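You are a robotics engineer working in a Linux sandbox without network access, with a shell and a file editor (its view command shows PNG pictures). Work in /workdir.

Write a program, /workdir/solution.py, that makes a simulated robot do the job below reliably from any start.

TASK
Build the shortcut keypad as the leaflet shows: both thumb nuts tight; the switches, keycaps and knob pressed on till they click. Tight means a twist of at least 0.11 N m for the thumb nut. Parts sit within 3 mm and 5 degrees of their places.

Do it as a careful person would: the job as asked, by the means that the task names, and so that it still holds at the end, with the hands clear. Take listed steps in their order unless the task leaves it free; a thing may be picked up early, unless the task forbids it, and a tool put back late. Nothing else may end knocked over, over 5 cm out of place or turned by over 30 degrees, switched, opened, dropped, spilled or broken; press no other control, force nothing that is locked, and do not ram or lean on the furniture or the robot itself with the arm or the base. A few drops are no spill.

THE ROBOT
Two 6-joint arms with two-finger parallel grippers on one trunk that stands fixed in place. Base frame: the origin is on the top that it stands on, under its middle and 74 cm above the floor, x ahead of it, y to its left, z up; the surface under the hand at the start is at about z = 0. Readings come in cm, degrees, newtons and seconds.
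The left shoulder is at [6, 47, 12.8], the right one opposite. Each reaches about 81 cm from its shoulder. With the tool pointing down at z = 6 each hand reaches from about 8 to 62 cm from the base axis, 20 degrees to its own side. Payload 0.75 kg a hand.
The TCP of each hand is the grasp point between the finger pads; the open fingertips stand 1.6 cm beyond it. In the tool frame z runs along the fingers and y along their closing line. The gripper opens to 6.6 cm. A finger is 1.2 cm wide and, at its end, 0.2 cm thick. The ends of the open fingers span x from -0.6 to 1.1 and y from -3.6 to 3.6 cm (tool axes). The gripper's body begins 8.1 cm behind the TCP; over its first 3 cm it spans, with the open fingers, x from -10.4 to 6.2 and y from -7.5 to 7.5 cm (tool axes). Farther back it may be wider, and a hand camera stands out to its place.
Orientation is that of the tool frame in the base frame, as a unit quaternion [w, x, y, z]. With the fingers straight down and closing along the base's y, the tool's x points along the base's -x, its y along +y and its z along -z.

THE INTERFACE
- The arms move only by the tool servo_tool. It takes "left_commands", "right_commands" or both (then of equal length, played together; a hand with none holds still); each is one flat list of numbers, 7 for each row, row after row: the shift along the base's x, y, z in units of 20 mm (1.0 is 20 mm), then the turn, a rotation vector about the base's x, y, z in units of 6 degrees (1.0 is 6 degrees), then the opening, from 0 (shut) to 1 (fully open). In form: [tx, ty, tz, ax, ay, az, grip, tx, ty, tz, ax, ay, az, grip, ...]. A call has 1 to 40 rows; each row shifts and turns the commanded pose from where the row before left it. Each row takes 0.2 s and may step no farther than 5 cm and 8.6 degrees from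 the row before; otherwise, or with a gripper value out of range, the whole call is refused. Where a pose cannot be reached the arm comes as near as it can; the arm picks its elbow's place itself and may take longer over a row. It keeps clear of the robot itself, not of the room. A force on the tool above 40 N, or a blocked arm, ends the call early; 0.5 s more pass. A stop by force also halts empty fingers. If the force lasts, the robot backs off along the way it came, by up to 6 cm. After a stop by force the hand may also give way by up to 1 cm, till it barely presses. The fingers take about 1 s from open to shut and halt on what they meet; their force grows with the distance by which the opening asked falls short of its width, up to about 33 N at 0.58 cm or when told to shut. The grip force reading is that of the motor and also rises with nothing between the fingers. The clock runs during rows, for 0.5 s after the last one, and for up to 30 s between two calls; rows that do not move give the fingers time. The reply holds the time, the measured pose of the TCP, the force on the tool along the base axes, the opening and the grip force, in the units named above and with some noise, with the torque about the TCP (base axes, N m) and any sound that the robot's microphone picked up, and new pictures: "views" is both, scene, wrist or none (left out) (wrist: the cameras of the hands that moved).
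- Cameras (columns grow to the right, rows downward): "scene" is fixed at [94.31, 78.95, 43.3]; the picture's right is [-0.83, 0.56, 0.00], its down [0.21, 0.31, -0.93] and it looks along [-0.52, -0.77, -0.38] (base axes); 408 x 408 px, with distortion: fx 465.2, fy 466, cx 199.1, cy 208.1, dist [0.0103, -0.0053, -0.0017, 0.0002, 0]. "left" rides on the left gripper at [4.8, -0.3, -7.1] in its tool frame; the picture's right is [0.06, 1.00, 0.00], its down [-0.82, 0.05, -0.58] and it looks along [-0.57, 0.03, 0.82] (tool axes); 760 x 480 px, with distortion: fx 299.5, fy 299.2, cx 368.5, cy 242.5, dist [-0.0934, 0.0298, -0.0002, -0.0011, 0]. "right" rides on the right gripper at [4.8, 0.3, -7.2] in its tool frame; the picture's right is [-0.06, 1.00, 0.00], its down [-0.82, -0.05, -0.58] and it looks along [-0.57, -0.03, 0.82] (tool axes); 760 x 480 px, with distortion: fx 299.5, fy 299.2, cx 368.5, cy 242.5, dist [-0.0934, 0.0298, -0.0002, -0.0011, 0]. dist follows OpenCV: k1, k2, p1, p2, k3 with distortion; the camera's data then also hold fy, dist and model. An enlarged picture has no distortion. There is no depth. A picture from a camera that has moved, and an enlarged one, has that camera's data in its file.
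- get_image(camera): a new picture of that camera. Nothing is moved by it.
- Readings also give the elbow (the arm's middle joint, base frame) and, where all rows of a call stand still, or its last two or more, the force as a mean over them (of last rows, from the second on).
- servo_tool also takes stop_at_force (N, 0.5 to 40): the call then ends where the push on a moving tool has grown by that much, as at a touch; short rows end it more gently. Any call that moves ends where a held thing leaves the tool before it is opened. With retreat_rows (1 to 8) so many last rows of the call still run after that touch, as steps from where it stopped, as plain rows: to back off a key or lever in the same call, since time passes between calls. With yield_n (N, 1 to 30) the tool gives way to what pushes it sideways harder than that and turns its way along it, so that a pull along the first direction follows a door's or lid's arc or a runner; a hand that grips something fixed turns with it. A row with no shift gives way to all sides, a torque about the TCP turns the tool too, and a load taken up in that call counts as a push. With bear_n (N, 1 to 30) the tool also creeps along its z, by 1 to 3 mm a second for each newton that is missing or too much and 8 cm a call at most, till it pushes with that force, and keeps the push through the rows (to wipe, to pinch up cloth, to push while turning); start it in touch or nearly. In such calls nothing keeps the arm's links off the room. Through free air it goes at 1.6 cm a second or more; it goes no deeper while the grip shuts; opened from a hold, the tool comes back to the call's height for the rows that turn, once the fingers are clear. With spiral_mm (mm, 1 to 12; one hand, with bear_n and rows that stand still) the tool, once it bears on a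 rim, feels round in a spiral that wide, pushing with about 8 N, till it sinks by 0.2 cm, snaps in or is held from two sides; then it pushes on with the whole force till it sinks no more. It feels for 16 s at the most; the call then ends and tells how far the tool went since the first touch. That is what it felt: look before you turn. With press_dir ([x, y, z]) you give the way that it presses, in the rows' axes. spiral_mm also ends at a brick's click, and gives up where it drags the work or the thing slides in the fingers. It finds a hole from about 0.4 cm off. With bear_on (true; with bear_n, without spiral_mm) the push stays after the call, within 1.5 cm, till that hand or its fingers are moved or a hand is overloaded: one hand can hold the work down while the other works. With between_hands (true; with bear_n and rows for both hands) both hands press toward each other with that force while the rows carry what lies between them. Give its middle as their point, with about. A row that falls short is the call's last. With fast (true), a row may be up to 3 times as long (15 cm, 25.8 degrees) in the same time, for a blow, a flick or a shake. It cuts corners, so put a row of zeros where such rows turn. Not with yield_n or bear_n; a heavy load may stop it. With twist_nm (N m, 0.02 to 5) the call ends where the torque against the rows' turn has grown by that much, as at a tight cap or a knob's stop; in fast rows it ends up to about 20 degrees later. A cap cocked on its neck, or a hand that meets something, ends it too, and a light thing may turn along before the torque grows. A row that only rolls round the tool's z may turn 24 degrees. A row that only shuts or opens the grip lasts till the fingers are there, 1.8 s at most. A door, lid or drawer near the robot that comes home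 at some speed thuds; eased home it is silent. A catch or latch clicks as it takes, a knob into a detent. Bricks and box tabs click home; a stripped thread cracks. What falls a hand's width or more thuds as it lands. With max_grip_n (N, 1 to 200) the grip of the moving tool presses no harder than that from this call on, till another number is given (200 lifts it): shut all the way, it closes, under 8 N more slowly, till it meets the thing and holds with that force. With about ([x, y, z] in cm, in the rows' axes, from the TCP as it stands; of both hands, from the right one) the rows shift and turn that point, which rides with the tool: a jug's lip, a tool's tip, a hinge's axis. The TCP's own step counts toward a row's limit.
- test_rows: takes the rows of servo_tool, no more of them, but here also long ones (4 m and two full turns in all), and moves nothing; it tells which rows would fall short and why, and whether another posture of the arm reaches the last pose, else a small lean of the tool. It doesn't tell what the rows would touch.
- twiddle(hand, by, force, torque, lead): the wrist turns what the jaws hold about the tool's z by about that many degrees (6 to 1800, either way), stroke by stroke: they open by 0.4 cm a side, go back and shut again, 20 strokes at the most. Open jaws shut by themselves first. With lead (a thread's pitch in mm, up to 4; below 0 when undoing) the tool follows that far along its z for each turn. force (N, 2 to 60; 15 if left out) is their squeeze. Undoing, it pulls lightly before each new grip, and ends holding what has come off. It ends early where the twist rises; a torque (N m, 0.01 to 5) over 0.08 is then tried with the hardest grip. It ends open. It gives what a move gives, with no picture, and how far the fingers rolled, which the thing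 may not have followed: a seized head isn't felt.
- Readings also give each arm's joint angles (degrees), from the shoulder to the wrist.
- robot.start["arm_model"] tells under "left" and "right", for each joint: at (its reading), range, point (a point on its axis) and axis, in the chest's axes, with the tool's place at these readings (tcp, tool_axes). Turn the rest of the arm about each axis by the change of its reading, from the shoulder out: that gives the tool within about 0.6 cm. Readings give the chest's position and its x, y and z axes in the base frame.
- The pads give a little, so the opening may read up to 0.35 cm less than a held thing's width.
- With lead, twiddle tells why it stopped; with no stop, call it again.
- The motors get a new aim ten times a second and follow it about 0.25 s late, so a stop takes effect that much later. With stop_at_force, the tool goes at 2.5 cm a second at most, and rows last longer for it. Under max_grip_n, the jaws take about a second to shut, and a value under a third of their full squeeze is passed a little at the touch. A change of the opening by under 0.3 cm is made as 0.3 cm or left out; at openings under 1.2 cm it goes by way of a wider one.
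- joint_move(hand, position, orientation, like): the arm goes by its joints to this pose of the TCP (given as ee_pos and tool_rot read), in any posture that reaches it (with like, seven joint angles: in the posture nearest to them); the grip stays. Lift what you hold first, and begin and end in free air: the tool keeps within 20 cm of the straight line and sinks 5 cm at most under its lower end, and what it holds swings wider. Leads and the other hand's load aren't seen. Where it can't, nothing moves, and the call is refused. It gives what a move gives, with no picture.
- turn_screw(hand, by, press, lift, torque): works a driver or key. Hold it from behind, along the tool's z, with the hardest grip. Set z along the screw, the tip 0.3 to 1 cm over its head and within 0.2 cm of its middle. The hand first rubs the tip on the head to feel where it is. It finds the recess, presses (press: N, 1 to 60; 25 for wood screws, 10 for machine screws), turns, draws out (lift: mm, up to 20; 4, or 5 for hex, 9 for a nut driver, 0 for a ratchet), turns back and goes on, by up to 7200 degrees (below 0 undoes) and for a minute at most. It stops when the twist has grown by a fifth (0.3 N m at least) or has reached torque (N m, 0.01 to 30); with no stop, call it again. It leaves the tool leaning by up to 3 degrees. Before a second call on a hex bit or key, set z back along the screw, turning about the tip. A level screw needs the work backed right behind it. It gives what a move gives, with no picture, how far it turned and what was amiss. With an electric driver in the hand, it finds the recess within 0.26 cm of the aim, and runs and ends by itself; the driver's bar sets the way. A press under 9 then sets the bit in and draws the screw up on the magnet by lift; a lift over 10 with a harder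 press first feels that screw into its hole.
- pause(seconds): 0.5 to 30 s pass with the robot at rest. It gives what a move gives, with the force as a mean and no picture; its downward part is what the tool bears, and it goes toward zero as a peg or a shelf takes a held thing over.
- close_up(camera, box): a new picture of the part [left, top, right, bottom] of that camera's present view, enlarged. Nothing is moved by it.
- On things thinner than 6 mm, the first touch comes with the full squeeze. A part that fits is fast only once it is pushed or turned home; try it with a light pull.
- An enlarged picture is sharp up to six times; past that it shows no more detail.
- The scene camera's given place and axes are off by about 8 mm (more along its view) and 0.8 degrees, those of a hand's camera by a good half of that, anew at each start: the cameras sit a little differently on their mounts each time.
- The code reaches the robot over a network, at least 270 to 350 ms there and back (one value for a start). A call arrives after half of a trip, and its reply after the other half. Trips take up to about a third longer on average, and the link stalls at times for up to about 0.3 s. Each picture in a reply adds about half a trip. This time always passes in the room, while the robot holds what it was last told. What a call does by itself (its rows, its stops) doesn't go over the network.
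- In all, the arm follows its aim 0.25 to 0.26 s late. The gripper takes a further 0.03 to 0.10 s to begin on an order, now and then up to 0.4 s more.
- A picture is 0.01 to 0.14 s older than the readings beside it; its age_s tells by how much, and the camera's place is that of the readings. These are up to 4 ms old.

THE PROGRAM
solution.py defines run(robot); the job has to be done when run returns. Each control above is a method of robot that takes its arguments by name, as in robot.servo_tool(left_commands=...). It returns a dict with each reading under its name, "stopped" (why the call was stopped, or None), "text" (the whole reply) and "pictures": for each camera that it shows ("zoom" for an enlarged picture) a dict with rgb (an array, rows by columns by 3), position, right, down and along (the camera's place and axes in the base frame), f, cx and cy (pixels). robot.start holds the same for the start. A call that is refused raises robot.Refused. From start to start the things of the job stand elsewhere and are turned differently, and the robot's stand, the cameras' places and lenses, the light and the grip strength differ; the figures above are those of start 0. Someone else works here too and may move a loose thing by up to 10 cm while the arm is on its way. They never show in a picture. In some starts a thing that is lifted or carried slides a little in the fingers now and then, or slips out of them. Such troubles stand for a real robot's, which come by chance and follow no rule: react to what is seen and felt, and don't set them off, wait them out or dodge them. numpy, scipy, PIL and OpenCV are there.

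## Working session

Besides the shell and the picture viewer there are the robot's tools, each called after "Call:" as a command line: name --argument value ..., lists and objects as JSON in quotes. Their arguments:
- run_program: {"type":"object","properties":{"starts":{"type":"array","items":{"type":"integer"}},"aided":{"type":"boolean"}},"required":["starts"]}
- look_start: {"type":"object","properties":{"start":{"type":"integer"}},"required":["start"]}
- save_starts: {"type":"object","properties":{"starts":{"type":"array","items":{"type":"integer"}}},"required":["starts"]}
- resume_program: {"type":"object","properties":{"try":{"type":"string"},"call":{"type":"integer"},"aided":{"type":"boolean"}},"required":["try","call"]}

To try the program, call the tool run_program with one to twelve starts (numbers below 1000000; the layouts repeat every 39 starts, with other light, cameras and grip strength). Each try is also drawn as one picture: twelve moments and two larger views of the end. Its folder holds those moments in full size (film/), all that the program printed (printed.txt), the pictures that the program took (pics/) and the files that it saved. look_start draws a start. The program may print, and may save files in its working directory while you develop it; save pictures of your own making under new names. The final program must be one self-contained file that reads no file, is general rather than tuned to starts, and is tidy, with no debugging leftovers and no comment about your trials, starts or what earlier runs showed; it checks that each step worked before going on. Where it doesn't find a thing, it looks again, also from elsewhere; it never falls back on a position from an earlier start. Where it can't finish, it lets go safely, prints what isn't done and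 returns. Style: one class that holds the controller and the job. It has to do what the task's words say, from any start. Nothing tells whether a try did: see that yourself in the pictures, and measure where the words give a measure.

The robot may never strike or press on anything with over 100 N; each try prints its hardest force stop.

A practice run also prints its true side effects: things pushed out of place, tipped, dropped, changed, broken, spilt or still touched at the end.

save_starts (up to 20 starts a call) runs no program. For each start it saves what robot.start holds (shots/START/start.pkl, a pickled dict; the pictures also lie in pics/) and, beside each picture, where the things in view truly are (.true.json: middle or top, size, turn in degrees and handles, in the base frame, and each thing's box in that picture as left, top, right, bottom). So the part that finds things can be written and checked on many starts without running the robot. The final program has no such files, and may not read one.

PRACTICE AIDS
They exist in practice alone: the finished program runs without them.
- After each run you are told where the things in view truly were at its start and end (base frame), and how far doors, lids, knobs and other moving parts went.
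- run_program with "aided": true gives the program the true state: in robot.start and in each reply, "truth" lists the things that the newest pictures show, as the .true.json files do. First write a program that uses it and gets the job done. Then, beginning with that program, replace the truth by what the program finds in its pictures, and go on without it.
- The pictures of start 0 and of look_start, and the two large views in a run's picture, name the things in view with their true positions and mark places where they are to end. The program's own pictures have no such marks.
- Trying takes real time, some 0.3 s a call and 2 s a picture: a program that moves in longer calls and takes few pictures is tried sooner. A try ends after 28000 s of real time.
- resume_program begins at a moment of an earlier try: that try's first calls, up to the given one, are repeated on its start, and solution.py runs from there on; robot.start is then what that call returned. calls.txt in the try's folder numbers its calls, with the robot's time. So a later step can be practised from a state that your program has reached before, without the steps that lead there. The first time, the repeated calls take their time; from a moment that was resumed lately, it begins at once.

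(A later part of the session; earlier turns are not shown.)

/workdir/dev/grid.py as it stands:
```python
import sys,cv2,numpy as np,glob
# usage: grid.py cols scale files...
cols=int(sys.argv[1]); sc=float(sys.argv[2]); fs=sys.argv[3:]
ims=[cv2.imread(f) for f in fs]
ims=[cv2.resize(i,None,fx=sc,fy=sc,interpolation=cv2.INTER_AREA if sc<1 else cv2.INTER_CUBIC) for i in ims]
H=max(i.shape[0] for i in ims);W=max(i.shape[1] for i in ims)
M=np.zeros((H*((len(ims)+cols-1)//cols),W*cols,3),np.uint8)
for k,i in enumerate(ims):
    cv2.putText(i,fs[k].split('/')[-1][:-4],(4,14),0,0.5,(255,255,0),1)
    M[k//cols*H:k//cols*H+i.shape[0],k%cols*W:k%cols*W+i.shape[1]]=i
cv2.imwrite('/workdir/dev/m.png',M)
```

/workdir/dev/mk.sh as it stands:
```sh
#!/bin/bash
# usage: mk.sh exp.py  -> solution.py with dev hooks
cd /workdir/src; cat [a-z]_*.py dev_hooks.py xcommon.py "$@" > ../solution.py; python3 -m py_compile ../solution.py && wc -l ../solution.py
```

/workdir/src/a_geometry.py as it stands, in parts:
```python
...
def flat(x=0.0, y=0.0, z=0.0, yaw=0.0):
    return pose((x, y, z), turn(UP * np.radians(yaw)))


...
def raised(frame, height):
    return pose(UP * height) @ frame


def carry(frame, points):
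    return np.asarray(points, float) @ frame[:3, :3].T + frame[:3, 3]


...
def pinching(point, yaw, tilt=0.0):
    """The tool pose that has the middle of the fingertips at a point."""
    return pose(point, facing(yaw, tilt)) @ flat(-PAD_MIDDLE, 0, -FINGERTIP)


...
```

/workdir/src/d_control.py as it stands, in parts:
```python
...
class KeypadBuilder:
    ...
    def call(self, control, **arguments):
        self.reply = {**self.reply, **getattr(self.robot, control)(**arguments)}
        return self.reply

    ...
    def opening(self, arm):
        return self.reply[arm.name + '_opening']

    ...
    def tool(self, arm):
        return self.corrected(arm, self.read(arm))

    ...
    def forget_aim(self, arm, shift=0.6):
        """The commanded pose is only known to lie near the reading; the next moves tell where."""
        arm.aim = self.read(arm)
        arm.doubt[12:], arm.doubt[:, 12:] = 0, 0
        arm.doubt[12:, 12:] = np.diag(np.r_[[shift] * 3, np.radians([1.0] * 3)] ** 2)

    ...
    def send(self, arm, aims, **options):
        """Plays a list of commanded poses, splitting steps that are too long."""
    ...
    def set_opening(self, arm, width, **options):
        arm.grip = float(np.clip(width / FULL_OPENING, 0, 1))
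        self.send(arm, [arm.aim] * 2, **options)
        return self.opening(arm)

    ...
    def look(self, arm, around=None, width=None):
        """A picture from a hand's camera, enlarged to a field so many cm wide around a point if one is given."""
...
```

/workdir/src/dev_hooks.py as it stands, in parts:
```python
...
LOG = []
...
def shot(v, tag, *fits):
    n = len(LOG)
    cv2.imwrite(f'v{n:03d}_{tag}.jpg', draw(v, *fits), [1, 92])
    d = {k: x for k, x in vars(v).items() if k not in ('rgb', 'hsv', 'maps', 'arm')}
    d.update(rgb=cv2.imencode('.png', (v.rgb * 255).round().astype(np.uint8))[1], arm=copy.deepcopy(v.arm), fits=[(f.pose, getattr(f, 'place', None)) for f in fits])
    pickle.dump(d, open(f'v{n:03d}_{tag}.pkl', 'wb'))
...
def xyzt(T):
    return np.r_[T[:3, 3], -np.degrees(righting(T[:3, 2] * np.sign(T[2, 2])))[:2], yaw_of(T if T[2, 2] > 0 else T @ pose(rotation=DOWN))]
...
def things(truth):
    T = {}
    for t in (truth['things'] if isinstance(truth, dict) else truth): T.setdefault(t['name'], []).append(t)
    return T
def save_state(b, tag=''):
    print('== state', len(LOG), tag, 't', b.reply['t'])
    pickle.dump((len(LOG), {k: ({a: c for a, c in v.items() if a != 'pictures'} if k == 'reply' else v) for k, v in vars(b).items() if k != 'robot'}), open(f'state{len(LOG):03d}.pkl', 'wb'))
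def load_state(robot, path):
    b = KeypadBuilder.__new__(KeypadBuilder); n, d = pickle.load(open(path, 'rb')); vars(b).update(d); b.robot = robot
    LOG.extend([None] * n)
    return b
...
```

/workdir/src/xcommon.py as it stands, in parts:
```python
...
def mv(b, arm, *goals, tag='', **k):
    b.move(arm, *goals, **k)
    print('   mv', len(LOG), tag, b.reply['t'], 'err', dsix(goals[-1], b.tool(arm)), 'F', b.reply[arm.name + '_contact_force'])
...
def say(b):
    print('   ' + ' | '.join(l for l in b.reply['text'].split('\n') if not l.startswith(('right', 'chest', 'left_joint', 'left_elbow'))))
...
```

Call:
resume_program --try "016_start1" --call 158 --aided true

```text
start 1: the program ran to its end; ended at 462 s after 19 calls; force stops 0; side effects: macro nut2 is still touched; picture: runs/017_start1/film.png
truly, at the start (base frame, cm): keypad case middle [43.8, -1.9, 1.6], turned 89.0 degrees; brass weight middle [52.7, -28.0, 0.9], turned 90.0 degrees; keypad board middle [46.7, -27.9, 2.0], turned 90.0 degrees; switch plate middle [39.5, -27.9, 1.5], turned 90.0 degrees; thumb nut middle [53.6, 17.3, 1.1], turned 93.0 degrees; thumb nut middle [53.2, 23.8, 1.1], turned 93.0 degrees; key switch middle [47.7, 16.4, 1.2], turned 93.0 degrees; key switch middle [47.4, 21.4, 1.2], turned 93.0 degrees; key switch middle [47.1, 26.4, 1.2], turned 93.0 degrees; key switch middle [46.8, 31.4, 1.2], turned 93.0 degrees; red keycap middle [41.3, 26.1, 1.0], turned 93.0 degrees; yellow keycap middle [41.9, 16.1, 1.0], turned 93.0 degrees; green keycap middle [41.0, 31.0, 1.0], turned 93.0 degrees; blue keycap middle [41.6, 21.1, 1.0], turned 93.0 degrees; volume knob middle [52.8, 30.8, 1.3], turned 93.0 degrees; leaflet middle [16.0, 0.8, 13.3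], turned 90.0 degrees
truly, at the end (base frame, cm): keypad case middle [31.4, 18.7, 1.6], turned 84.0 degrees; keypad board middle [31.3, 18.7, 2.3], turned 84.0 degrees; switch plate middle [31.4, 18.7, 2.0], turned 84.0 degrees; thumb nut middle [53.6, 17.3, 1.1], turned 93.0 degrees; thumb nut middle [30.0, 10.2, 3.3], turned -31.0 degrees; key switch middle [47.7, 16.4, 1.2], turned 93.0 degrees; key switch middle [47.4, 21.4, 1.2], turned 93.0 degrees; key switch middle [47.1, 26.4, 1.2], turned 93.0 degrees; key switch middle [46.8, 31.4, 1.2], turned 93.0 degrees; red keycap middle [41.3, 26.1, 1.0], turned 93.0 degrees; yellow keycap middle [41.9, 16.1, 1.0], turned 93.0 degrees; green keycap middle [41.0, 31.0, 1.0], turned 93.0 degrees; blue keycap middle [41.6, 21.1, 1.0], turned 93.0 degrees; volume knob middle [52.8, 30.8, 1.3], turned 93.0 degrees; keypad board tray middle [45.9, -27.9, 0.7], turned 90.0 degrees; leaflet middle [16.0, 0.8, 13.3], turned 90.0 degrees
ean force: [-7.26, 8.82, 4.34] | left_moment: [0.09, 0.06, -0.04] | left_opening: 2.4 | left_finger_force: 27.3 | left joints allow a turn about the tool's z of: [310.0, -30.0]
      truth thumb nut [53.6, 17.3, 1.1] 93.0 0
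      truth thumb nut [31.7, 11.0, 3.8] -176.0 0
   mv 170  318.2 err [ 0.03  0.03  0.59 -0.25 -0.2  -0.07] F [-2.8, 6.2, 9.1]
   t: 318.2 | left_ee_pos: [31.73, 11.49, 5.09] | left_tool_rot: [0.027, 0.711, -0.703, -0.012] | left_contact_force: [-2.8, 6.2, 9.1] | left_mean force: [-3.09, 6.59, 9.31] | left_moment: [0.33, 0.27, -0.03] | left_opening: 2.4 | left_finger_force: 27.1 | left joints allow a turn about the tool's z of: [310.0, -30.0]
      truth thumb nut [53.6, 17.3, 1.1] 93.0 0
      truth thumb nut [31.8, 11.0, 3.8] -176.0 1
== state 171 nut down t 318.2
   ! 172 twiddle 366.9 None {'fingers rolled': 720.0, 'strokes': 5}
   t: 366.9 | left_ee_pos: [31.86, 11.08, 4.72] | left_tool_rot: [0.02, 0.974, -0.225, -0.027] | left_contact_force: [0.0, -0.2, -0.3] | left_mean force: [0.75, -1.72, -0.22] | left_moment: [-0.07, -0.13, 0.01] | left_opening: 5.81 | left_finger_force: 0.1 | fingers rolled: 720.0 | strokes: 5
[ 31.86  11.08   4.59  -0.56   0.17 153.97]
      truth thumb nut [53.6, 17.3, 1.1] 93.0 0
      truth thumb nut [31.5, 10.6, 3.4] -150.0 0
      truth keypad case [32.1, 19.2, 1.6] 89.0 0
   ! 174 twiddle 443.1 None {'fingers rolled': 231.0, 'strokes': 4}
   t: 443.1 | left_ee_pos: [31.55, 10.91, 4.07] | left_tool_rot: [0.01, 0.94, -0.34, -0.023] | left_contact_force: [-1.8, 2.0, -0.6] | left_mean force: [-1.55, 2.46, -0.2] | left_moment: [-0.06, -0.06, -0.02] | left_opening: 6.6 | left_finger_force: 0.0 | fingers rolled: 231.0 | strokes: 4
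[ 31.55  10.91   3.94   0.77  -0.5  140.25]
      truth thumb nut [53.6, 17.3, 1.1] 93.0 0
      truth thumb nut [30.8, 11.0, 3.3] -39.0 0
      truth keypad case [31.8, 19.6, 1.6] 86.0 0
   ! 176 twiddle 461.6 the grip shut on nothing {'fingers rolled': 0.0, 'strokes': 0}
   t: 461.6 | left_ee_pos: [31.93, 11.09, 4.08] | left_tool_rot: [-0.003, 0.995, 0.101, -0.019] | left_contact_force: [-0.3, 2.2, 2.1] | left_mean force: [-0.44, 1.17, 1.88] | left_moment: [0.17, 0.17, -0.01] | left_opening: 0.0 | left_finger_force: 5.7 | fingers rolled: 0.0 | strokes: 0 | stopped: the grip shut on nothing
[  31.93   11.09    3.95    1.1    -1.16 -168.38]
      truth thumb nut [53.6, 17.3, 1.1] 93.0 0
      truth thumb nut [30.0, 10.2, 3.3] -31.0 0
      truth keypad case [31.4, 18.7, 1.6] 84.0 0
```

```bash
cd /workdir; grep -v "53.6, 17.3" runs/017_start1/printed.txt | cut -c1-900; cd runs/017_start1; python3 ../../dev/grid.py 3 .7 v*.jpg
```

```text
   mv 159  302.0 err [ 0.03 -0.26  0.33 -0.35 -0.32 -0.29] F [3.1, -4.0, 0.5]
 fit 160 held [31.77  9.5   6.89 -0.37 -0.28 90.33] share 0.60 n 12
 fit 160 case [32.13 20.3   0.   -0.   -0.   90.36] share 0.90 n 175
   mv 161  305.2 err [-0.14  0.11  0.01 -0.06  0.09 -0.19] F [3.0, -3.9, 0.5]
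 fit 162 held [31.55 11.85  4.18 -0.1   0.14 90.17] share 0.60 n 12
 fit 162 case [32.1  20.26  0.   -0.    0.   90.63] share 0.83 n 200
[  -0.22   -0.01    1.87   -0.   -179.96    0.08]
   st 164 True 310.1 (-1.0 -0.6 0.8 -0.1) (0.2 -0.2 0.5 -0.1) [-0.19 -0.08 -0.07]
 fit 165 held [31.72 11.65  3.64 -0.24  0.01 90.56] share 0.55 n 11
 fit 165 case [32.1  20.3  -0.    0.   -0.   90.72] share 0.86 n 214
      truth thumb nut [31.7, 10.9, 4.4] -176.0 0
      truth keypad case [32.2, 19.7, 1.6] 90.0 0
== state 165 nut over t 310.1
   mv 166  312.9 err [-0.03  0.09  0.04 -0.16 -0.28 -0.23] F [1.7, -1.9, 4.3]
   t: 312.9 | left_ee_pos: [31.67, 11.55, 5.14] | left_tool_rot: [0.026, 0.71, -0.704, -0.012] | left_contact_force: [1.7, -1.9, 4.3] | left_mean force: [2.04, -2.12, 4.15] | left_moment: [0.24, 0.17, -0.06] | left_opening: 2.4 | left_finger_force: 27.3 | left joints allow a turn about the tool's z of: [310.0, -30.0]
      truth thumb nut [31.7, 11.0, 3.9] -176.0 0
   mv 168  315.5 err [-0.02  0.1   0.3  -0.17 -0.12 -0.07] F [-7.9, 9.5, 4.1]
   t: 315.5 | left_ee_pos: [31.68, 11.56, 5.1] | left_tool_rot: [0.027, 0.711, -0.703, -0.013] | left_contact_force: [-7.9, 9.5, 4.1] | left_mean force: [-7.26, 8.82, 4.34] | left_moment: [0.09, 0.06, -0.04] | left_opening: 2.4 | left_finger_force: 27.3 | left joints allow a turn about the tool's z of: [310.0, -30.0]
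      truth thumb nut [31.7, 11.0, 3.8] -176.0 0
   mv 170  318.2 err [ 0.03  0.03  0.59 -0.25 -0.2  -0.07] F [-2.8, 6.2, 9.1]
   t: 318.2 | left_ee_pos: [31.73, 11.49, 5.09] | left_tool_rot: [0.027, 0.711, -0.703, -0.012] | left_contact_force: [-2.8, 6.2, 9.1] | left_mean force: [-3.09, 6.59, 9.31] | left_moment: [0.33, 0.27, -0.03] | left_opening: 2.4 | left_finger_force: 27.1 | left joints allow a turn about the tool's z of: [310.0, -30.0]
      truth thumb nut [31.8, 11.0, 3.8] -176.0 1
== state 171 nut down t 318.2
   ! 172 twiddle 366.9 None {'fingers rolled': 720.0, 'strokes': 5}
   t: 366.9 | left_ee_pos: [31.86, 11.08, 4.72] | left_tool_rot: [0.02, 0.974, -0.225, -0.027] | left_contact_force: [0.0, -0.2, -0.3] | left_mean force: [0.75, -1.72, -0.22] | left_moment: [-0.07, -0.13, 0.01] | left_opening: 5.81 | left_finger_force: 0.1 | fingers rolled: 720.0 | strokes: 5
[ 31.86  11.08   4.59  -0.56   0.17 153.97]
      truth thumb nut [31.5, 10.6, 3.4] -150.0 0
      truth keypad case [32.1, 19.2, 1.6] 89.0 0
   ! 174 twiddle 443.1 None {'fingers rolled': 231.0, 'strokes': 4}
   t: 443.1 | left_ee_pos: [31.55, 10.91, 4.07] | left_tool_rot: [0.01, 0.94, -0.34, -0.023] | left_contact_force: [-1.8, 2.0, -0.6] | left_mean force: [-1.55, 2.46, -0.2] | left_moment: [-0.06, -0.06, -0.02] | left_opening: 6.6 | left_finger_force: 0.0 | fingers rolled: 231.0 | strokes: 4
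[ 31.55  10.91   3.94   0.77  -0.5  140.25]
      truth thumb nut [30.8, 11.0, 3.3] -39.0 0
      truth keypad case [31.8, 19.6, 1.6] 86.0 0
   ! 176 twiddle 461.6 the grip shut on nothing {'fingers rolled': 0.0, 'strokes': 0}
   t: 461.6 | left_ee_pos: [31.93, 11.09, 4.08] | left_tool_rot: [-0.003, 0.995, 0.101, -0.019] | left_contact_force: [-0.3, 2.2, 2.1] | left_mean force: [-0.44, 1.17, 1.88] | left_moment: [0.17, 0.17, -0.01] | left_opening: 0.0 | left_finger_force: 5.7 | fingers rolled: 0.0 | strokes: 0 | stopped: the grip shut on nothing
[  31.93   11.09    3.95    1.1    -1.16 -168.38]
      truth thumb nut [30.0, 10.2, 3.3] -31.0 0
      truth keypad case [31.4, 18.7, 1.6] 84.0 0
```

View /workdir/dev/m.png

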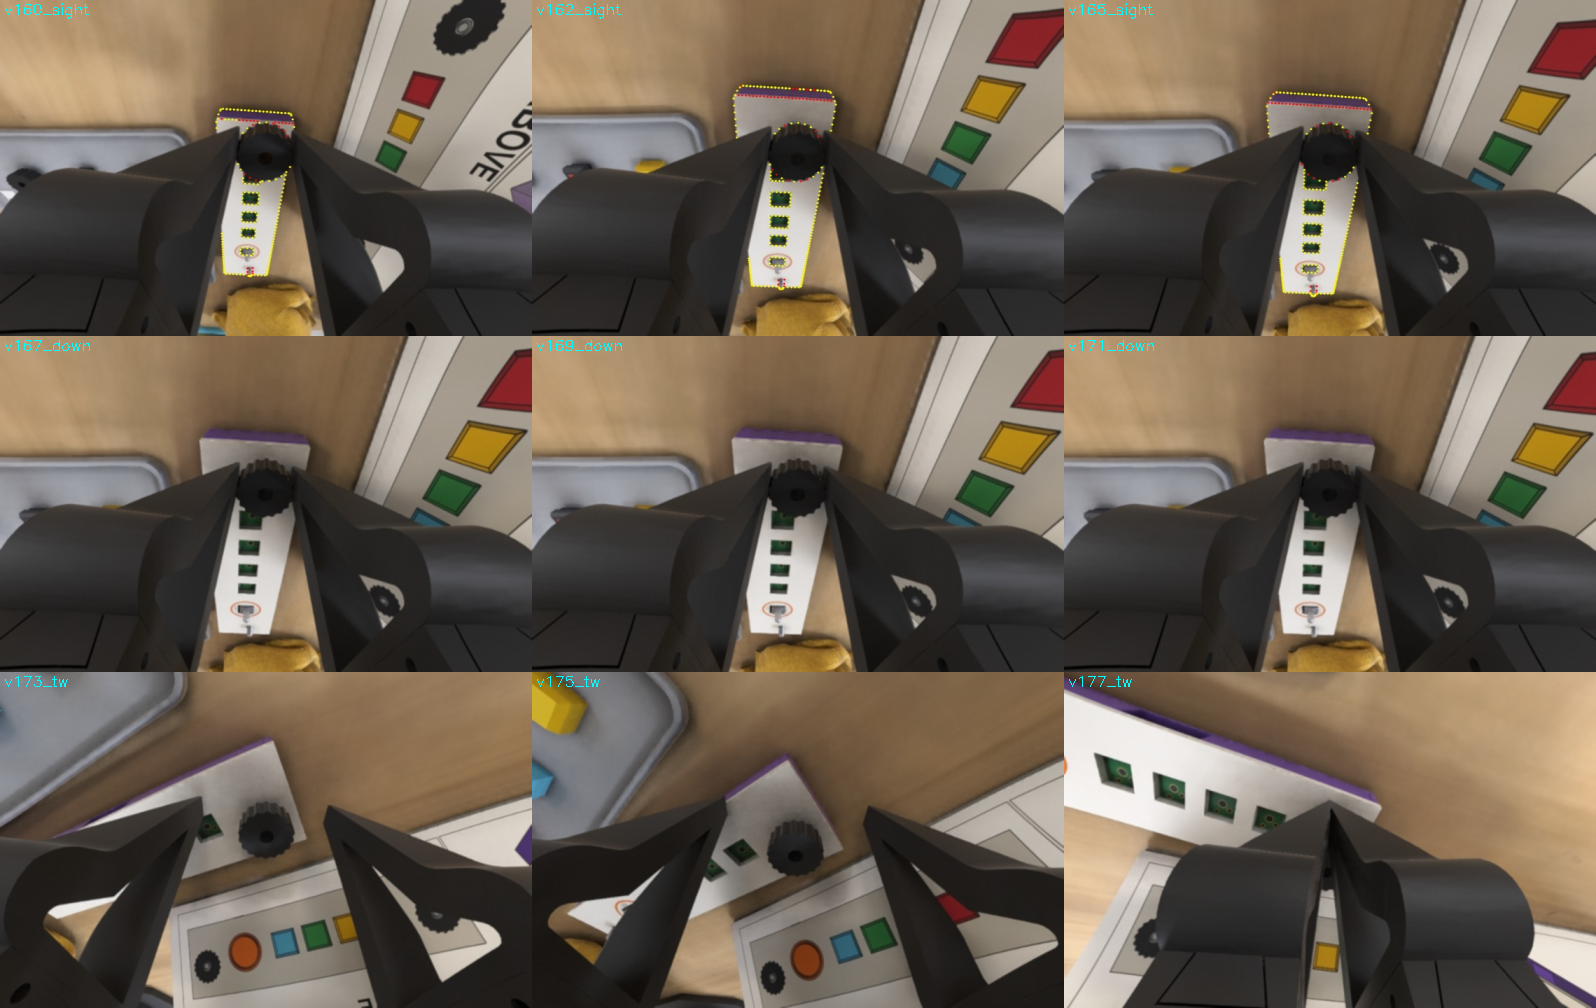

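```bash
cd /workdir; cd src; cat >> xcommon.py <<'E'
def roll(b, arm, angle, step=24, hold=0, **k):
    n = int(np.ceil(abs(angle) / step)); axis = arm.aim[:3, 2]; before = b.reply[arm.name + '_joint angles'][-1]
    rows = [[0, 0, 0, *(axis * angle / n / 6), arm.grip]] * n + [[0] * 6 + [arm.grip]] * hold
    b.call('servo_tool', **{arm.name + '_commands': [float(x) for r in rows for x in r]}, **k)
    done = b.reply[arm.name + '_joint angles'][-1] - before
    arm.aim = arm.aim @ flat(yaw=done if b.reply['stopped'] else angle)
    print('   roll', len(LOG), b.reply['t'], angle, round(done, 1), xyzt(b.tool(arm)), 'F', b.reply[arm.name + '_contact_force'], 'M', b.reply[arm.name + '_moment'], 'op', b.opening(arm))
def brief(b, arm, *names):
    v = b.look(arm); T = things(b.robot.truth)
    print('        ', [(t['centre'], t['yaw'], t['tilt']) for n in names for t in T.get(n, []) if t['centre'][0] < 39])
    return v
E
cat > x10.py <<'E'
def experiment(robot):
    b = load_state(robot, '/workdir/runs/017_start1/state171.pkl'); arm = b.left
    N = ('thumb nut', 'keypad case')
    print(b.reply['left_joint angles'])
    for k in range(2):
        roll(b, arm, 300); brief(b, arm, *N)
        print(b.set_opening(arm, 3.4), b.reply['t']); roll(b, arm, -300); v = brief(b, arm, *N); shot(v, 'back')
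        arm.aim0 = arm.aim; b.send(arm, [raised(arm.aim, -.1)]); print(b.set_opening(arm, 0), b.reply['t']); brief(b, arm, *N)
    save_state(b, '600')
    for k in range(2):
        for j in range(7):
            roll(b, arm, 40, 8, 2, twist_nm=.2); brief(b, arm, *N)
            if b.reply['stopped']: break
        if b.reply['stopped']: break
        print(b.set_opening(arm, 3.4)); roll(b, arm, -280); v = brief(b, arm, *N); shot(v, 'back')
        b.send(arm, [raised(arm.aim, -.1)]); print(b.set_opening(arm, 0)); brief(b, arm, *N)
    say(b); save_state(b, 'seated')
    b.set_opening(arm, 5); b.forget_aim(arm)
    mv(b, arm, raised(b.tool(arm), 4))
    mv(b, arm, pinching(carry(b.case, (-8.6, -1, 2.5)) + (2, -2, 4), 135, 0))
    mv(b, arm, pinching(carry(b.case, (-8.6, .5, 0)) + (0, -9, 2), 90, 0))
    v = b.look(arm, carry(b.case, (-8.6, .5, 2.8)), 8); shot(v, 'side')
E
cd ..; dev/mk.sh x10.py
```

```text
726 ../solution.py
```

Call:
resume_program --try "017_start1" --call 171 --aided true

```text
start 1: the program ran to its end; ended at 431 s after 63 calls; force stops 0; side effects: none; picture: runs/018_start1/film.png
truly, at the start (base frame, cm): keypad case middle [43.8, -1.9, 1.6], turned 89.0 degrees; brass weight middle [52.7, -28.0, 0.9], turned 90.0 degrees; keypad board middle [46.7, -27.9, 2.0], turned 90.0 degrees; switch plate middle [39.5, -27.9, 1.5], turned 90.0 degrees; thumb nut middle [53.6, 17.3, 1.1], turned 93.0 degrees; thumb nut middle [53.2, 23.8, 1.1], turned 93.0 degrees; key switch middle [47.7, 16.4, 1.2], turned 93.0 degrees; key switch middle [47.4, 21.4, 1.2], turned 93.0 degrees; key switch middle [47.1, 26.4, 1.2], turned 93.0 degrees; key switch middle [46.8, 31.4, 1.2], turned 93.0 degrees; red keycap middle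 [41.3, 26.1, 1.0], turned 93.0 degrees; yellow keycap middle [41.9, 16.1, 1.0], turned 93.0 degrees; green keycap middle [41.0, 31.0, 1.0], turned 93.0 degrees; blue keycap middle [41.6, 21.1, 1.0], turned 93.0 degrees; volume knob middle [52.8, 30.8, 1.3], turned 93.0 degrees; leaflet middle [16.0, 0.8, 13.3], turned 90.0 degrees
truly, at the end (base frame, cm): keypad case middle [32.2, 19.2, 1.6], turned 90.0 degrees; keypad board middle [32.2, 19.3, 2.3], turned 90.0 degrees; switch plate middle [32.2, 19.2, 2.0], turned 90.0 degrees; thumb nut middle [53.6, 17.3, 1.1], turned 93.0 degrees; thumb nut middle [31.7, 10.6, 3.2], turned 106.0 degrees; key switch middle [47.7, 16.4, 1.2], turned 93.0 degrees; key switch middle [47.4, 21.4, 1.2], turned 93.0 degrees; key switch middle [47.1, 26.4, 1.2], turned 93.0 degrees; key switch middle [46.8, 31.4, 1.2], turned 93.0 degrees; red keycap middle [41.3, 26.1, 1.0], turned 93.0 degrees; yellow keycap middle [41.9, 16.1, 1.0], turned 93.0 degrees; green keycap middle [41.0, 31.0, 1.0], turned 93.0 degrees; blue keycap middle [41.6, 21.1, 1.0], turned 93.0 degrees; volume knob middle [52.8, 30.8, 1.3], turned 93.0 degrees; leaflet middle [16.0, 0.8, 13.3], turned 90.0 degrees; keypad board tray middle [45.9, -27.9, 0.7], turned 90.0 degrees
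3], 27.0, 0), ([32.2, 19.3, 1.6], 89.0, 0)]
3.37
   roll 203 369.5 -280 279.0 [31.57 11.19  4.12 -0.17  0.04 89.76] F [-1.3, 2.4, 0.5] M [-0.02, -0.08, -0.01] op 3.37
         [([31.6, 10.7, 3.3], 27.0, 0), ([32.2, 19.3, 1.6], 89.0, 0)]
2.24
         [([31.6, 10.7, 3.3], 27.0, 0), ([32.2, 19.2, 1.6], 90.0, 0)]
   roll 208 375.7 40 -39.8 [31.58 11.16  4.09 -0.25 -0.01 50.56] F [-0.3, -0.5, 3.6] M [0.27, 0.12, 0.0] op 2.24
         [([31.6, 10.7, 3.3], -13.0, 0), ([32.2, 19.3, 1.6], 90.0, 0)]
   roll 210 378.5 40 -39.8 [31.6  11.16  4.08 -0.27 -0.03 10.79] F [-1.7, 0.3, 1.4] M [0.1, -0.05, 0.01] op 2.24
         [([31.7, 10.7, 3.3], -53.0, 0), ([32.2, 19.3, 1.6], 90.0, 0)]
   roll 212 381.4 40 -39.7 [ 31.6   11.17   4.07  -0.32  -0.07 -28.97] F [-2.1, 1.3, 2.1] M [-0.03, 0.03, 0.07] op 2.24
         [([31.7, 10.7, 3.3], -93.0, 0), ([32.2, 19.2, 1.6], 90.0, 0)]
   roll 214 384.2 40 -40.5 [ 31.62  11.18   4.06  -0.31   0.03 -69.39] F [-0.1, 0.0, 2.6] M [0.21, 0.18, 0.02] op 2.24
         [([31.7, 10.6, 3.3], -134.0, 0), ([32.2, 19.2, 1.6], 90.0, 0)]
   roll 216 387.1 40 -39.9 [  31.63   11.19    4.06   -0.18    0.04 -109.31] F [-2.3, 1.8, 1.7] M [0.04, 0.08, 0.04] op 2.24
         [([31.7, 10.6, 3.3], -174.0, 0), ([32.2, 19.2, 1.6], 90.0, 0)]
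   roll 218 389.9 40 -39.7 [  31.63   11.18    4.05   -0.17   -0.11 -149.12] F [-1.3, 2.2, 2.2] M [0.17, 0.11, 0.04] op 2.24
         [([31.6, 10.6, 3.3], 146.0, 1), ([32.2, 19.2, 1.6], 90.0, 0)]
   roll 220 392.8 40 -40.0 [ 31.67  11.18   3.99  -0.27  -0.16 170.81] F [0.9, -1.9, 1.1] M [0.28, 0.28, 0.04] op 2.22
         [([31.6, 10.6, 3.2], 106.0, 0), ([32.2, 19.2, 1.6], 90.0, 0)]
3.43
   roll 223 398.2 -280 279.1 [31.68 11.2   3.96 -0.24 -0.04 89.75] F [-0.2, 1.6, 1.2] M [0.14, 0.11, 0.01] op 3.43
         [([31.6, 10.6, 3.2], 106.0, 0), ([32.2, 19.2, 1.6], 90.0, 0)]
2.24
         [([31.7, 10.6, 3.2], 106.0, 0), ([32.2, 19.2, 1.6], 90.0, 0)]
   t: 401.3 | left_ee_pos: [31.68, 11.14, 4.08] | left_tool_rot: [0.028, 0.708, -0.705, -0.012] | left_contact_force: [-2.3, 2.5, 0.3] | left_mean force: [-0.07, 0.23, 0.66] | left_moment: [-0.16, -0.25, 0.01] | left_opening: 2.24 | left_finger_force: 27.1 | left joints allow a turn about the tool's z of: [310.0, -30.0]
== state 227 seated t 401.3
   mv 229  406.5 err [ 0.07 -0.15  0.36 -0.83 -0.33  0.54] F [2.7, -3.9, -1.6]
   mv 231  418.4 err [ 0.31  0.18  0.26  0.4  -0.28  0.2 ] F [-0.5, -1.3, -1.0]
   mv 233  430.2 err [-0.14 -0.1  -0.11 -0.07  0.37 -0.56] F [-2.7, 4.2, -1.4]
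```

```bash
cd /workdir; cat runs/018_start1/printed.txt | cut -c1-700; cd runs/018_start1; python3 ../../dev/grid.py 2 1 v*.jpg
```

```text
[52.6, 22.8, 0.0, 93.1, 3.6, 64.9, 141.7]
   roll 172 322.3 300 -299.0 [ 31.78  11.4    4.61  -0.26  -0.32 151.51] F [0.1, 2.1, 4.7] M [0.33, 0.19, -0.05] op 2.38
         [([31.8, 10.9, 3.5], -113.0, 0), ([32.2, 19.5, 1.6], 90.0, 0)]
3.39 324.3
   roll 175 327.8 -300 299.1 [31.62 11.2   4.34 -0.34  0.04 90.16] F [0.3, 0.6, 1.5] M [0.22, 0.14, -0.02] op 3.39
         [([31.8, 10.9, 3.5], -113.0, 0), ([32.2, 19.5, 1.6], 90.0, 0)]
2.22 331.0
         [([31.6, 10.9, 3.5], -114.0, 0), ([32.2, 19.5, 1.6], 90.0, 0)]
   roll 180 335.3 300 -299.4 [ 31.59  11.14   4.25  -0.43  -0.05 151.14] F [0.1, 0.0, 0.6] M [0.25, 0.2, 0.0] op 2.22
         [([31.4, 10.7, 3.4], -53.0, 0), ([32.1, 19.3, 1.6], 89.0, 0)]
3.41 337.3
   roll 183 340.8 -300 299.2 [31.6  11.21  4.19 -0.34 -0.12 90.08] F [-2.2, 2.7, -0.6] M [-0.17, -0.08, 0.02] op 3.41
         [([31.4, 10.7, 3.4], -53.0, 0), ([32.1, 19.3, 1.6], 89.0, 0)]
2.38 344.1
         [([31.6, 10.7, 3.4], -52.0, 0), ([32.2, 19.3, 1.6], 90.0, 0)]
== state 187 600 t 344.1
   roll 188 347.0 40 -39.3 [31.56 11.18  4.18 -0.37 -0.06 51.23] F [-0.2, 0.2, 2.7] M [0.21, 0.26, 0.05] op 2.38
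         [([31.6, 10.7, 3.4], -92.0, 0), ([32.2, 19.3, 1.6], 90.0, 0)]
   roll 190 349.8 40 -40.7 [31.6  11.21  4.17 -0.27 -0.02 10.56] F [-4.0, 4.0, 2.5] M [0.11, -0.06, 0.03] op 2.38
         [([31.7, 10.7, 3.4], -132.0, 0), ([32.2, 19.3, 1.6], 90.0, 0)]
   roll 192 352.7 40 -39.6 [ 31.62  11.24   4.15  -0.17   0.01 -29.07] F [-0.3, 1.7, 4.5] M [0.15, 0.05, 0.06] op 2.38
         [([31.7, 10.7, 3.4], -172.0, 0), ([32.2, 19.3, 1.6], 90.0, 0)]
   roll 194 355.5 40 -39.8 [ 31.63  11.26   4.14  -0.23  -0.04 -68.88] F [-2.5, 4.5, 1.8] M [-0.08, 0.13, 0.02] op 2.38
         [([31.7, 10.7, 3.3], 148.0, 0), ([32.2, 19.3, 1.6], 90.0, 0)]
   roll 196 358.4 40 -40.1 [  31.65   11.25    4.14   -0.22   -0.12 -108.9 ] F [2.3, -3.8, 4.2] M [0.32, 0.29, 0.01] op 2.38
         [([31.7, 10.7, 3.3], 108.0, 0), ([32.2, 19.3, 1.6], 90.0, 0)]
   roll 198 361.3 40 -39.9 [  31.65   11.23    4.14   -0.17   -0.11 -148.9 ] F [0.9, -1.2, 2.1] M [0.32, 0.28, -0.01] op 2.38
         [([31.6, 10.7, 3.3], 68.0, 1), ([32.2, 19.3, 1.6], 90.0, 1)]
   roll 200 364.1 40 -40.3 [ 31.59  11.19   4.14  -0.26  -0.04 170.7 ] F [-1.0, 0.6, 0.0] M [0.12, 0.0, 0.02] op 2.38
         [([31.6, 10.7, 3.3], 27.0, 0), ([32.2, 19.3, 1.6], 89.0, 0)]
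3.37
   roll 203 369.5 -280 279.0 [31.57 11.19  4.12 -0.17  0.04 89.76] F [-1.3, 2.4, 0.5] M [-0.02, -0.08, -0.01] op 3.37
         [([31.6, 10.7, 3.3], 27.0, 0), ([32.2, 19.3, 1.6], 89.0, 0)]
2.24
         [([31.6, 10.7, 3.3], 27.0, 0), ([32.2, 19.2, 1.6], 90.0, 0)]
   roll 208 375.7 40 -39.8 [31.58 11.16  4.09 -0.25 -0.01 50.56] F [-0.3, -0.5, 3.6] M [0.27, 0.12, 0.0] op 2.24
         [([31.6, 10.7, 3.3], -13.0, 0), ([32.2, 19.3, 1.6], 90.0, 0)]
   roll 210 378.5 40 -39.8 [31.6  11.16  4.08 -0.27 -0.03 10.79] F [-1.7, 0.3, 1.4] M [0.1, -0.05, 0.01] op 2.24
         [([31.7, 10.7, 3.3], -53.0, 0), ([32.2, 19.3, 1.6], 90.0, 0)]
   roll 212 381.4 40 -39.7 [ 31.6   11.17   4.07  -0.32  -0.07 -28.97] F [-2.1, 1.3, 2.1] M [-0.03, 0.03, 0.07] op 2.24
         [([31.7, 10.7, 3.3], -93.0, 0), ([32.2, 19.2, 1.6], 90.0, 0)]
   roll 214 384.2 40 -40.5 [ 31.62  11.18   4.06  -0.31   0.03 -69.39] F [-0.1, 0.0, 2.6] M [0.21, 0.18, 0.02] op 2.24
         [([31.7, 10.6, 3.3], -134.0, 0), ([32.2, 19.2, 1.6], 90.0, 0)]
   roll 216 387.1 40 -39.9 [  31.63   11.19    4.06   -0.18    0.04 -109.31] F [-2.3, 1.8, 1.7] M [0.04, 0.08, 0.04] op 2.24
         [([31.7, 10.6, 3.3], -174.0, 0), ([32.2, 19.2, 1.6], 90.0, 0)]
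   roll 218 389.9 40 -39.7 [  31.63   11.18    4.05   -0.17   -0.11 -149.12] F [-1.3, 2.2, 2.2] M [0.17, 0.11, 0.04] op 2.24
         [([31.6, 10.6, 3.3], 146.0, 1), ([32.2, 19.2, 1.6], 90.0, 0)]
   roll 220 392.8 40 -40.0 [ 31.67  11.18   3.99  -0.27  -0.16 170.81] F [0.9, -1.9, 1.1] M [0.28, 0.28, 0.04] op 2.22
         [([31.6, 10.6, 3.2], 106.0, 0), ([32.2, 19.2, 1.6], 90.0, 0)]
3.43
   roll 223 398.2 -280 279.1 [31.68 11.2   3.96 -0.24 -0.04 89.75] F [-0.2, 1.6, 1.2] M [0.14, 0.11, 0.01] op 3.43
         [([31.6, 10.6, 3.2], 106.0, 0), ([32.2, 19.2, 1.6], 90.0, 0)]
2.24
         [([31.7, 10.6, 3.2], 106.0, 0), ([32.2, 19.2, 1.6], 90.0, 0)]
   t: 401.3 | left_ee_pos: [31.68, 11.14, 4.08] | left_tool_rot: [0.028, 0.708, -0.705, -0.012] | left_contact_force: [-2.3, 2.5, 0.3] | left_mean force: [-0.07, 0.23, 0.66] | left_moment: [-0.16, -0.25, 0.01] | left_opening: 2.24 | left_finger_force: 27.1 | left joints allow a turn about the tool's z of: [310.0, -30.0]
== state 227 seated t 401.3
   mv 229  406.5 err [ 0.07 -0.15  0.36 -0.83 -0.33  0.54] F [2.7, -3.9, -1.6]
   mv 231  418.4 err [ 0.31  0.18  0.26  0.4  -0.28  0.2 ] F [-0.5, -1.3, -1.0]
   mv 233  430.2 err [-0.14 -0.1  -0.11 -0.07  0.37 -0.56] F [-2.7, 4.2, -1.4]
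```

View /workdir/dev/m.png

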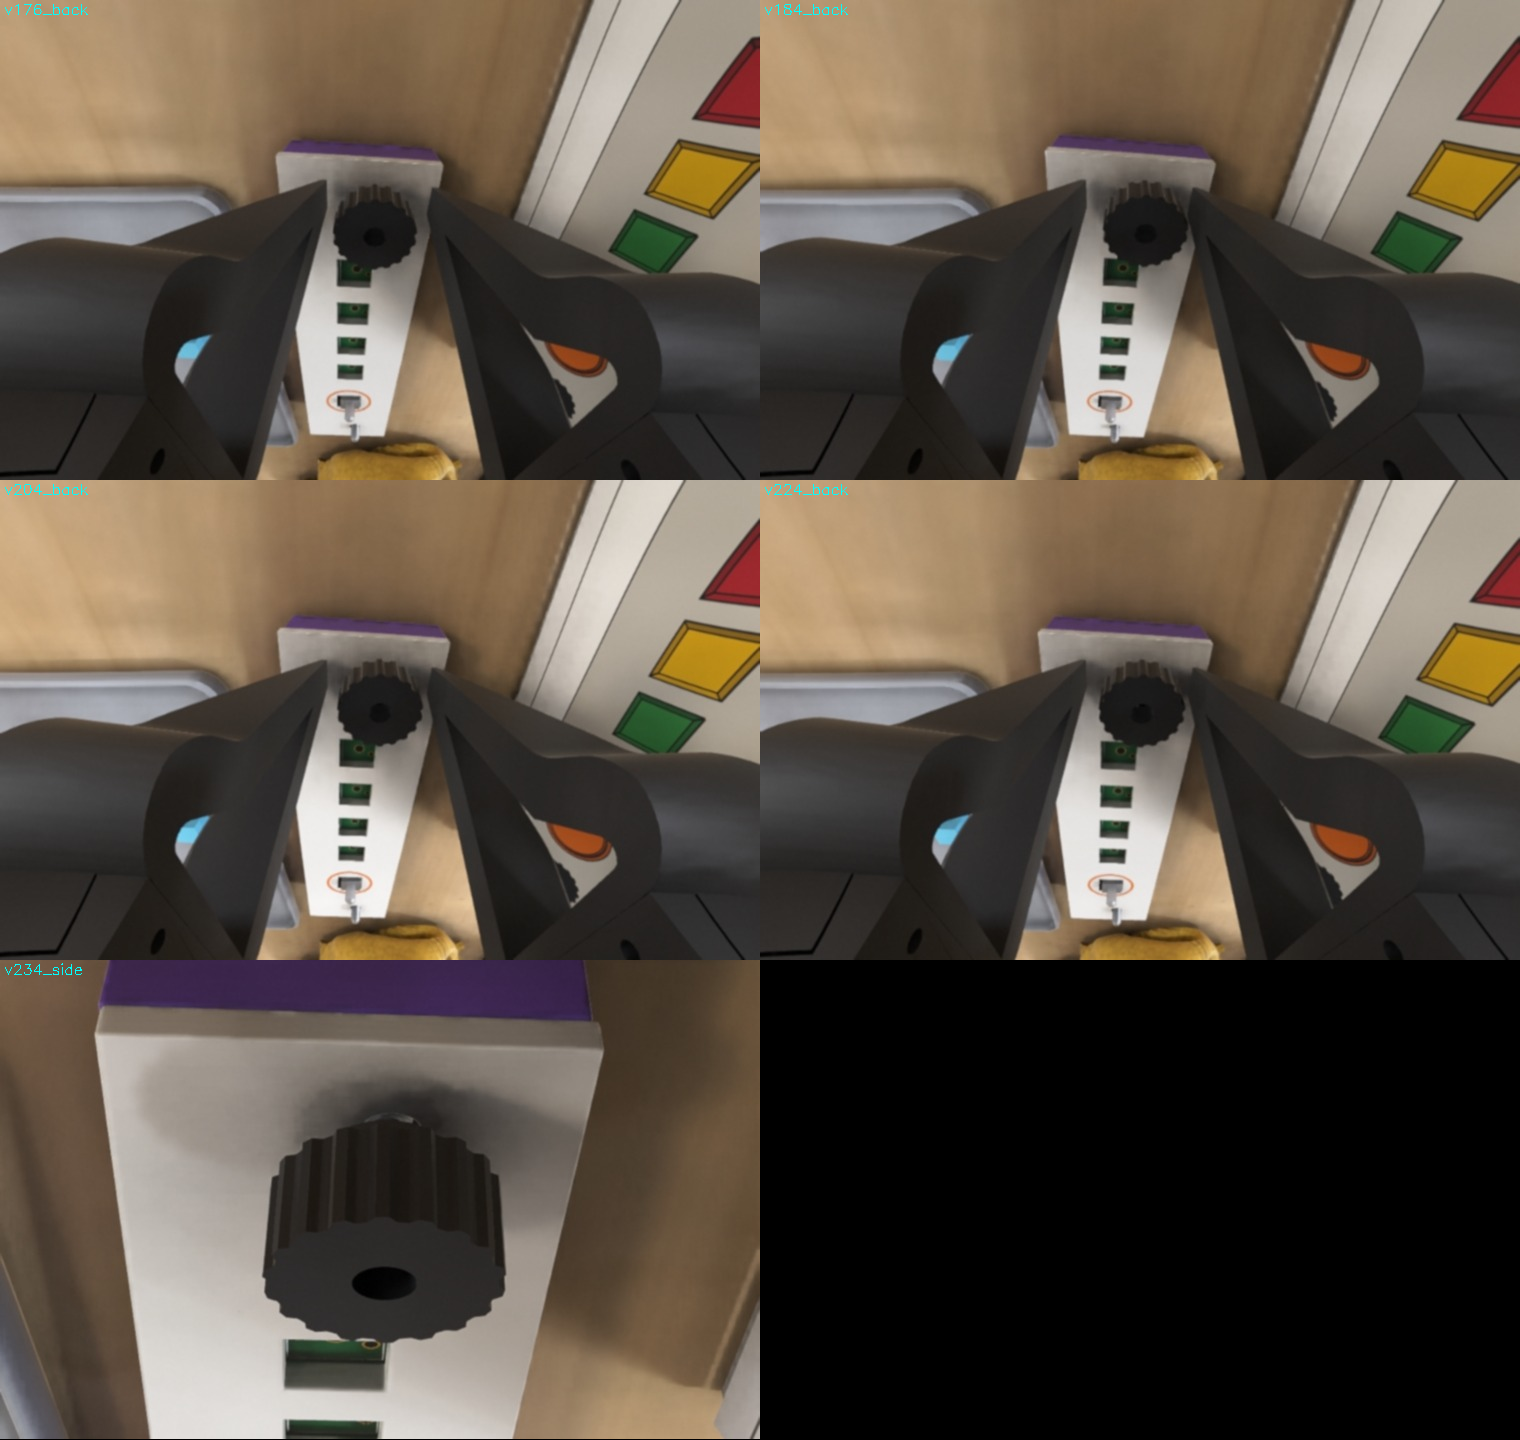

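```bash
cd /workdir; cd src; cat > x11.py <<'E'
def experiment(robot):
    b = load_state(robot, '/workdir/runs/018_start1/state227.pkl'); arm = b.left
    N = ('thumb nut', 'keypad case')
    def back(a):
        b.set_opening(arm, 3.4); roll(b, arm, -a); b.send(arm, [raised(arm.aim, -.06)]); print(b.set_opening(arm, 0))
    for k in range(2):
        roll(b, arm, 300); brief(b, arm, *N); back(300)
    save_state(b, '1760'); total = 0
    for j in range(40):
        roll(b, arm, 24, 8, 3); brief(b, arm, *N); total += 24
        yaw = things(b.robot.truth)['keypad case'][0]['yaw']
        if yaw < 87.5 or abs(b.reply['left_moment'][2]) > .2: break
        if total > 280: back(total); total = 0; save_state(b, 'again')
    save_state(b, 'seated')
    b.send(arm, [raised(arm.aim, -.7)] * 3); say(b)
    for j in range(6):
        roll(b, arm, 4, 4, 3); brief(b, arm, *N); say(b)
        if abs(b.reply['left_moment'][2]) > .3: break
    b.set_opening(arm, 4); b.forget_aim(arm)
    mv(b, arm, raised(b.tool(arm), 4))
    mv(b, arm, pinching(carry(b.case, (-8.6, .5, 0)) + (0, -9, 4), 90, 0))
    v = b.look(arm, carry(b.case, (-8.6, .5, 2.8)), 8); shot(v, 'side')
    save_state(b, 'end')
E
cd ..; dev/mk.sh x11.py
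```

```text
727 ../solution.py
```

Call:
resume_program --try "018_start1" --call 227 --aided true

```text
start 1: the program ran to its end; ended at 452 s after 31 calls; force stops 0; side effects: none; picture: runs/019_start1/film.png
truly, at the start (base frame, cm): keypad case middle [43.8, -1.9, 1.6], turned 89.0 degrees; brass weight middle [52.7, -28.0, 0.9], turned 90.0 degrees; keypad board middle [46.7, -27.9, 2.0], turned 90.0 degrees; switch plate middle [39.5, -27.9, 1.5], turned 90.0 degrees; thumb nut middle [53.6, 17.3, 1.1], turned 93.0 degrees; thumb nut middle [53.2, 23.8, 1.1], turned 93.0 degrees; key switch middle [47.7, 16.4, 1.2], turned 93.0 degrees; key switch middle [47.4, 21.4, 1.2], turned 93.0 degrees; key switch middle [47.1, 26.4, 1.2], turned 93.0 degrees; key switch middle [46.8, 31.4, 1.2], turned 93.0 degrees; red keycap middle [41.3, 26.1, 1.0], turned 93.0 degrees; yellow keycap middle [41.9, 16.1, 1.0], turned 93.0 degrees; green keycap middle [41.0, 31.0, 1.0], turned 93.0 degrees; blue keycap middle [41.6, 21.1, 1.0], turned 93.0 degrees; volume knob middle [52.8, 30.8, 1.3], turned 93.0 degrees; leaflet middle [16.0, 0.8, 13.3], turned 90.0 degrees
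truly, at the end (base frame, cm): keypad case middle [33.4, 18.9, 1.6], turned 81.0 degrees; keypad board middle [33.4, 18.9, 2.3], turned 81.0 degrees; switch plate middle [33.4, 18.9, 2.0], turned 81.0 degrees; thumb nut middle [54.4, 17.0, 1.1], turned 92.0 degrees; thumb nut middle [31.6, 10.5, 3.1], turned -117.0 degrees; key switch middle [48.4, 16.3, 1.2], turned 92.0 degrees; key switch middle [48.2, 21.3, 1.2], turned 92.0 degrees; key switch middle [48.0, 26.3, 1.2], turned 92.0 degrees; key switch middle [47.8, 31.3, 1.2], turned 92.0 degrees; red keycap middle [42.2, 26.0, 1.0], turned 92.0 degrees; yellow keycap middle [42.6, 16.1, 1.0], turned 92.0 degrees; green keycap middle [42.0, 31.0, 1.0], turned 92.0 degrees; blue keycap middle [42.4, 21.1, 1.0], turned 92.0 degrees; volume knob middle [53.9, 30.5, 1.3], turned 92.0 degrees; leaflet middle [16.0, 0.8, 13.3], turned 90.0 degrees; keypad board tray middle [45.9, -27.9, 0.7], turned 90.0 degrees
: [31.64, 10.99, 4.04] | left_tool_rot: [-0.031, -0.49, 0.871, 0.001] | left_contact_force: [-1.1, -0.1, 13.2] | left_mean force: [-1.43, 0.5, 13.19] | left_moment: [0.33, 0.43, 0.02] | left_opening: 2.24 | left_finger_force: 26.8 | left joints allow a turn about the tool's z of: [280.0, -60.0]
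   roll 247 436.0 4 -3.7 [31.65 10.98  3.91 -0.73 -0.37 55.06] F [-2.0, 0.6, 10.3] M [0.22, 0.32, 0.09] op 2.24
         [([31.7, 10.4, 3.1], -106.0, 0), ([33.4, 18.9, 1.6], 81.0, 0)]
   t: 436.0 | left_ee_pos: [31.65, 10.98, 4.04] | left_tool_rot: [-0.03, -0.462, 0.886, -0.001] | left_contact_force: [-2.0, 0.6, 10.3] | left_mean force: [-2.05, 0.97, 11.19] | left_moment: [0.22, 0.32, 0.09] | left_opening: 2.24 | left_finger_force: 27.1 | left joints allow a turn about the tool's z of: [280.0, -70.0]
   roll 249 438.2 4 -4.0 [31.65 10.97  3.91 -0.73 -0.36 50.96] F [-0.7, -0.7, 11.2] M [0.34, 0.36, 0.07] op 2.22
         [([31.7, 10.4, 3.1], -110.0, 0), ([33.4, 18.9, 1.6], 81.0, 0)]
   t: 438.2 | left_ee_pos: [31.65, 10.97, 4.04] | left_tool_rot: [-0.03, -0.43, 0.902, -0.002] | left_contact_force: [-0.7, -0.7, 11.2] | left_mean force: [-2.12, 1.67, 10.58] | left_moment: [0.34, 0.36, 0.07] | left_opening: 2.22 | left_finger_force: 27.0 | left joints allow a turn about the tool's z of: [270.0, -70.0]
   roll 251 440.5 4 -4.2 [31.66 10.97  3.91 -0.72 -0.35 46.8 ] F [-1.1, 0.3, 11.3] M [0.3, 0.32, 0.09] op 2.22
         [([31.7, 10.4, 3.1], -114.0, 0), ([33.4, 18.9, 1.6], 81.0, 0)]
   t: 440.5 | left_ee_pos: [31.66, 10.97, 4.04] | left_tool_rot: [-0.03, -0.397, 0.917, -0.003] | left_contact_force: [-1.1, 0.3, 11.3] | left_mean force: [-1.87, 0.94, 10.84] | left_moment: [0.3, 0.32, 0.09] | left_opening: 2.22 | left_finger_force: 26.8 | left joints allow a turn about the tool's z of: [270.0, -70.0]
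   roll 253 442.7 4 -3.6 [31.66 10.96  3.91 -0.74 -0.34 43.2 ] F [0.9, -2.1, 14.8] M [0.42, 0.39, 0.12] op 2.22
         [([31.7, 10.4, 3.1], -117.0, 0), ([33.5, 18.9, 1.6], 81.0, 0)]
   t: 442.7 | left_ee_pos: [31.66, 10.96, 4.04] | left_tool_rot: [-0.03, -0.368, 0.929, -0.004] | left_contact_force: [0.9, -2.1, 14.8] | left_mean force: [0.9, -2.27, 13.29] | left_moment: [0.42, 0.39, 0.12] | left_opening: 2.22 | left_finger_force: 27.3 | left joints allow a turn about the tool's z of: [260.0, -80.0]
   mv 256  447.4 err [-0.08  0.41 -0.49  0.59  0.47 -0.45] F [0.4, -2.4, -0.4]
   mv 257  450.8 err [ 0.07 -0.2   0.05  0.16 -0.2   0.09] F [3.8, -6.1, 0.3]
== state 258 end t 450.8
```

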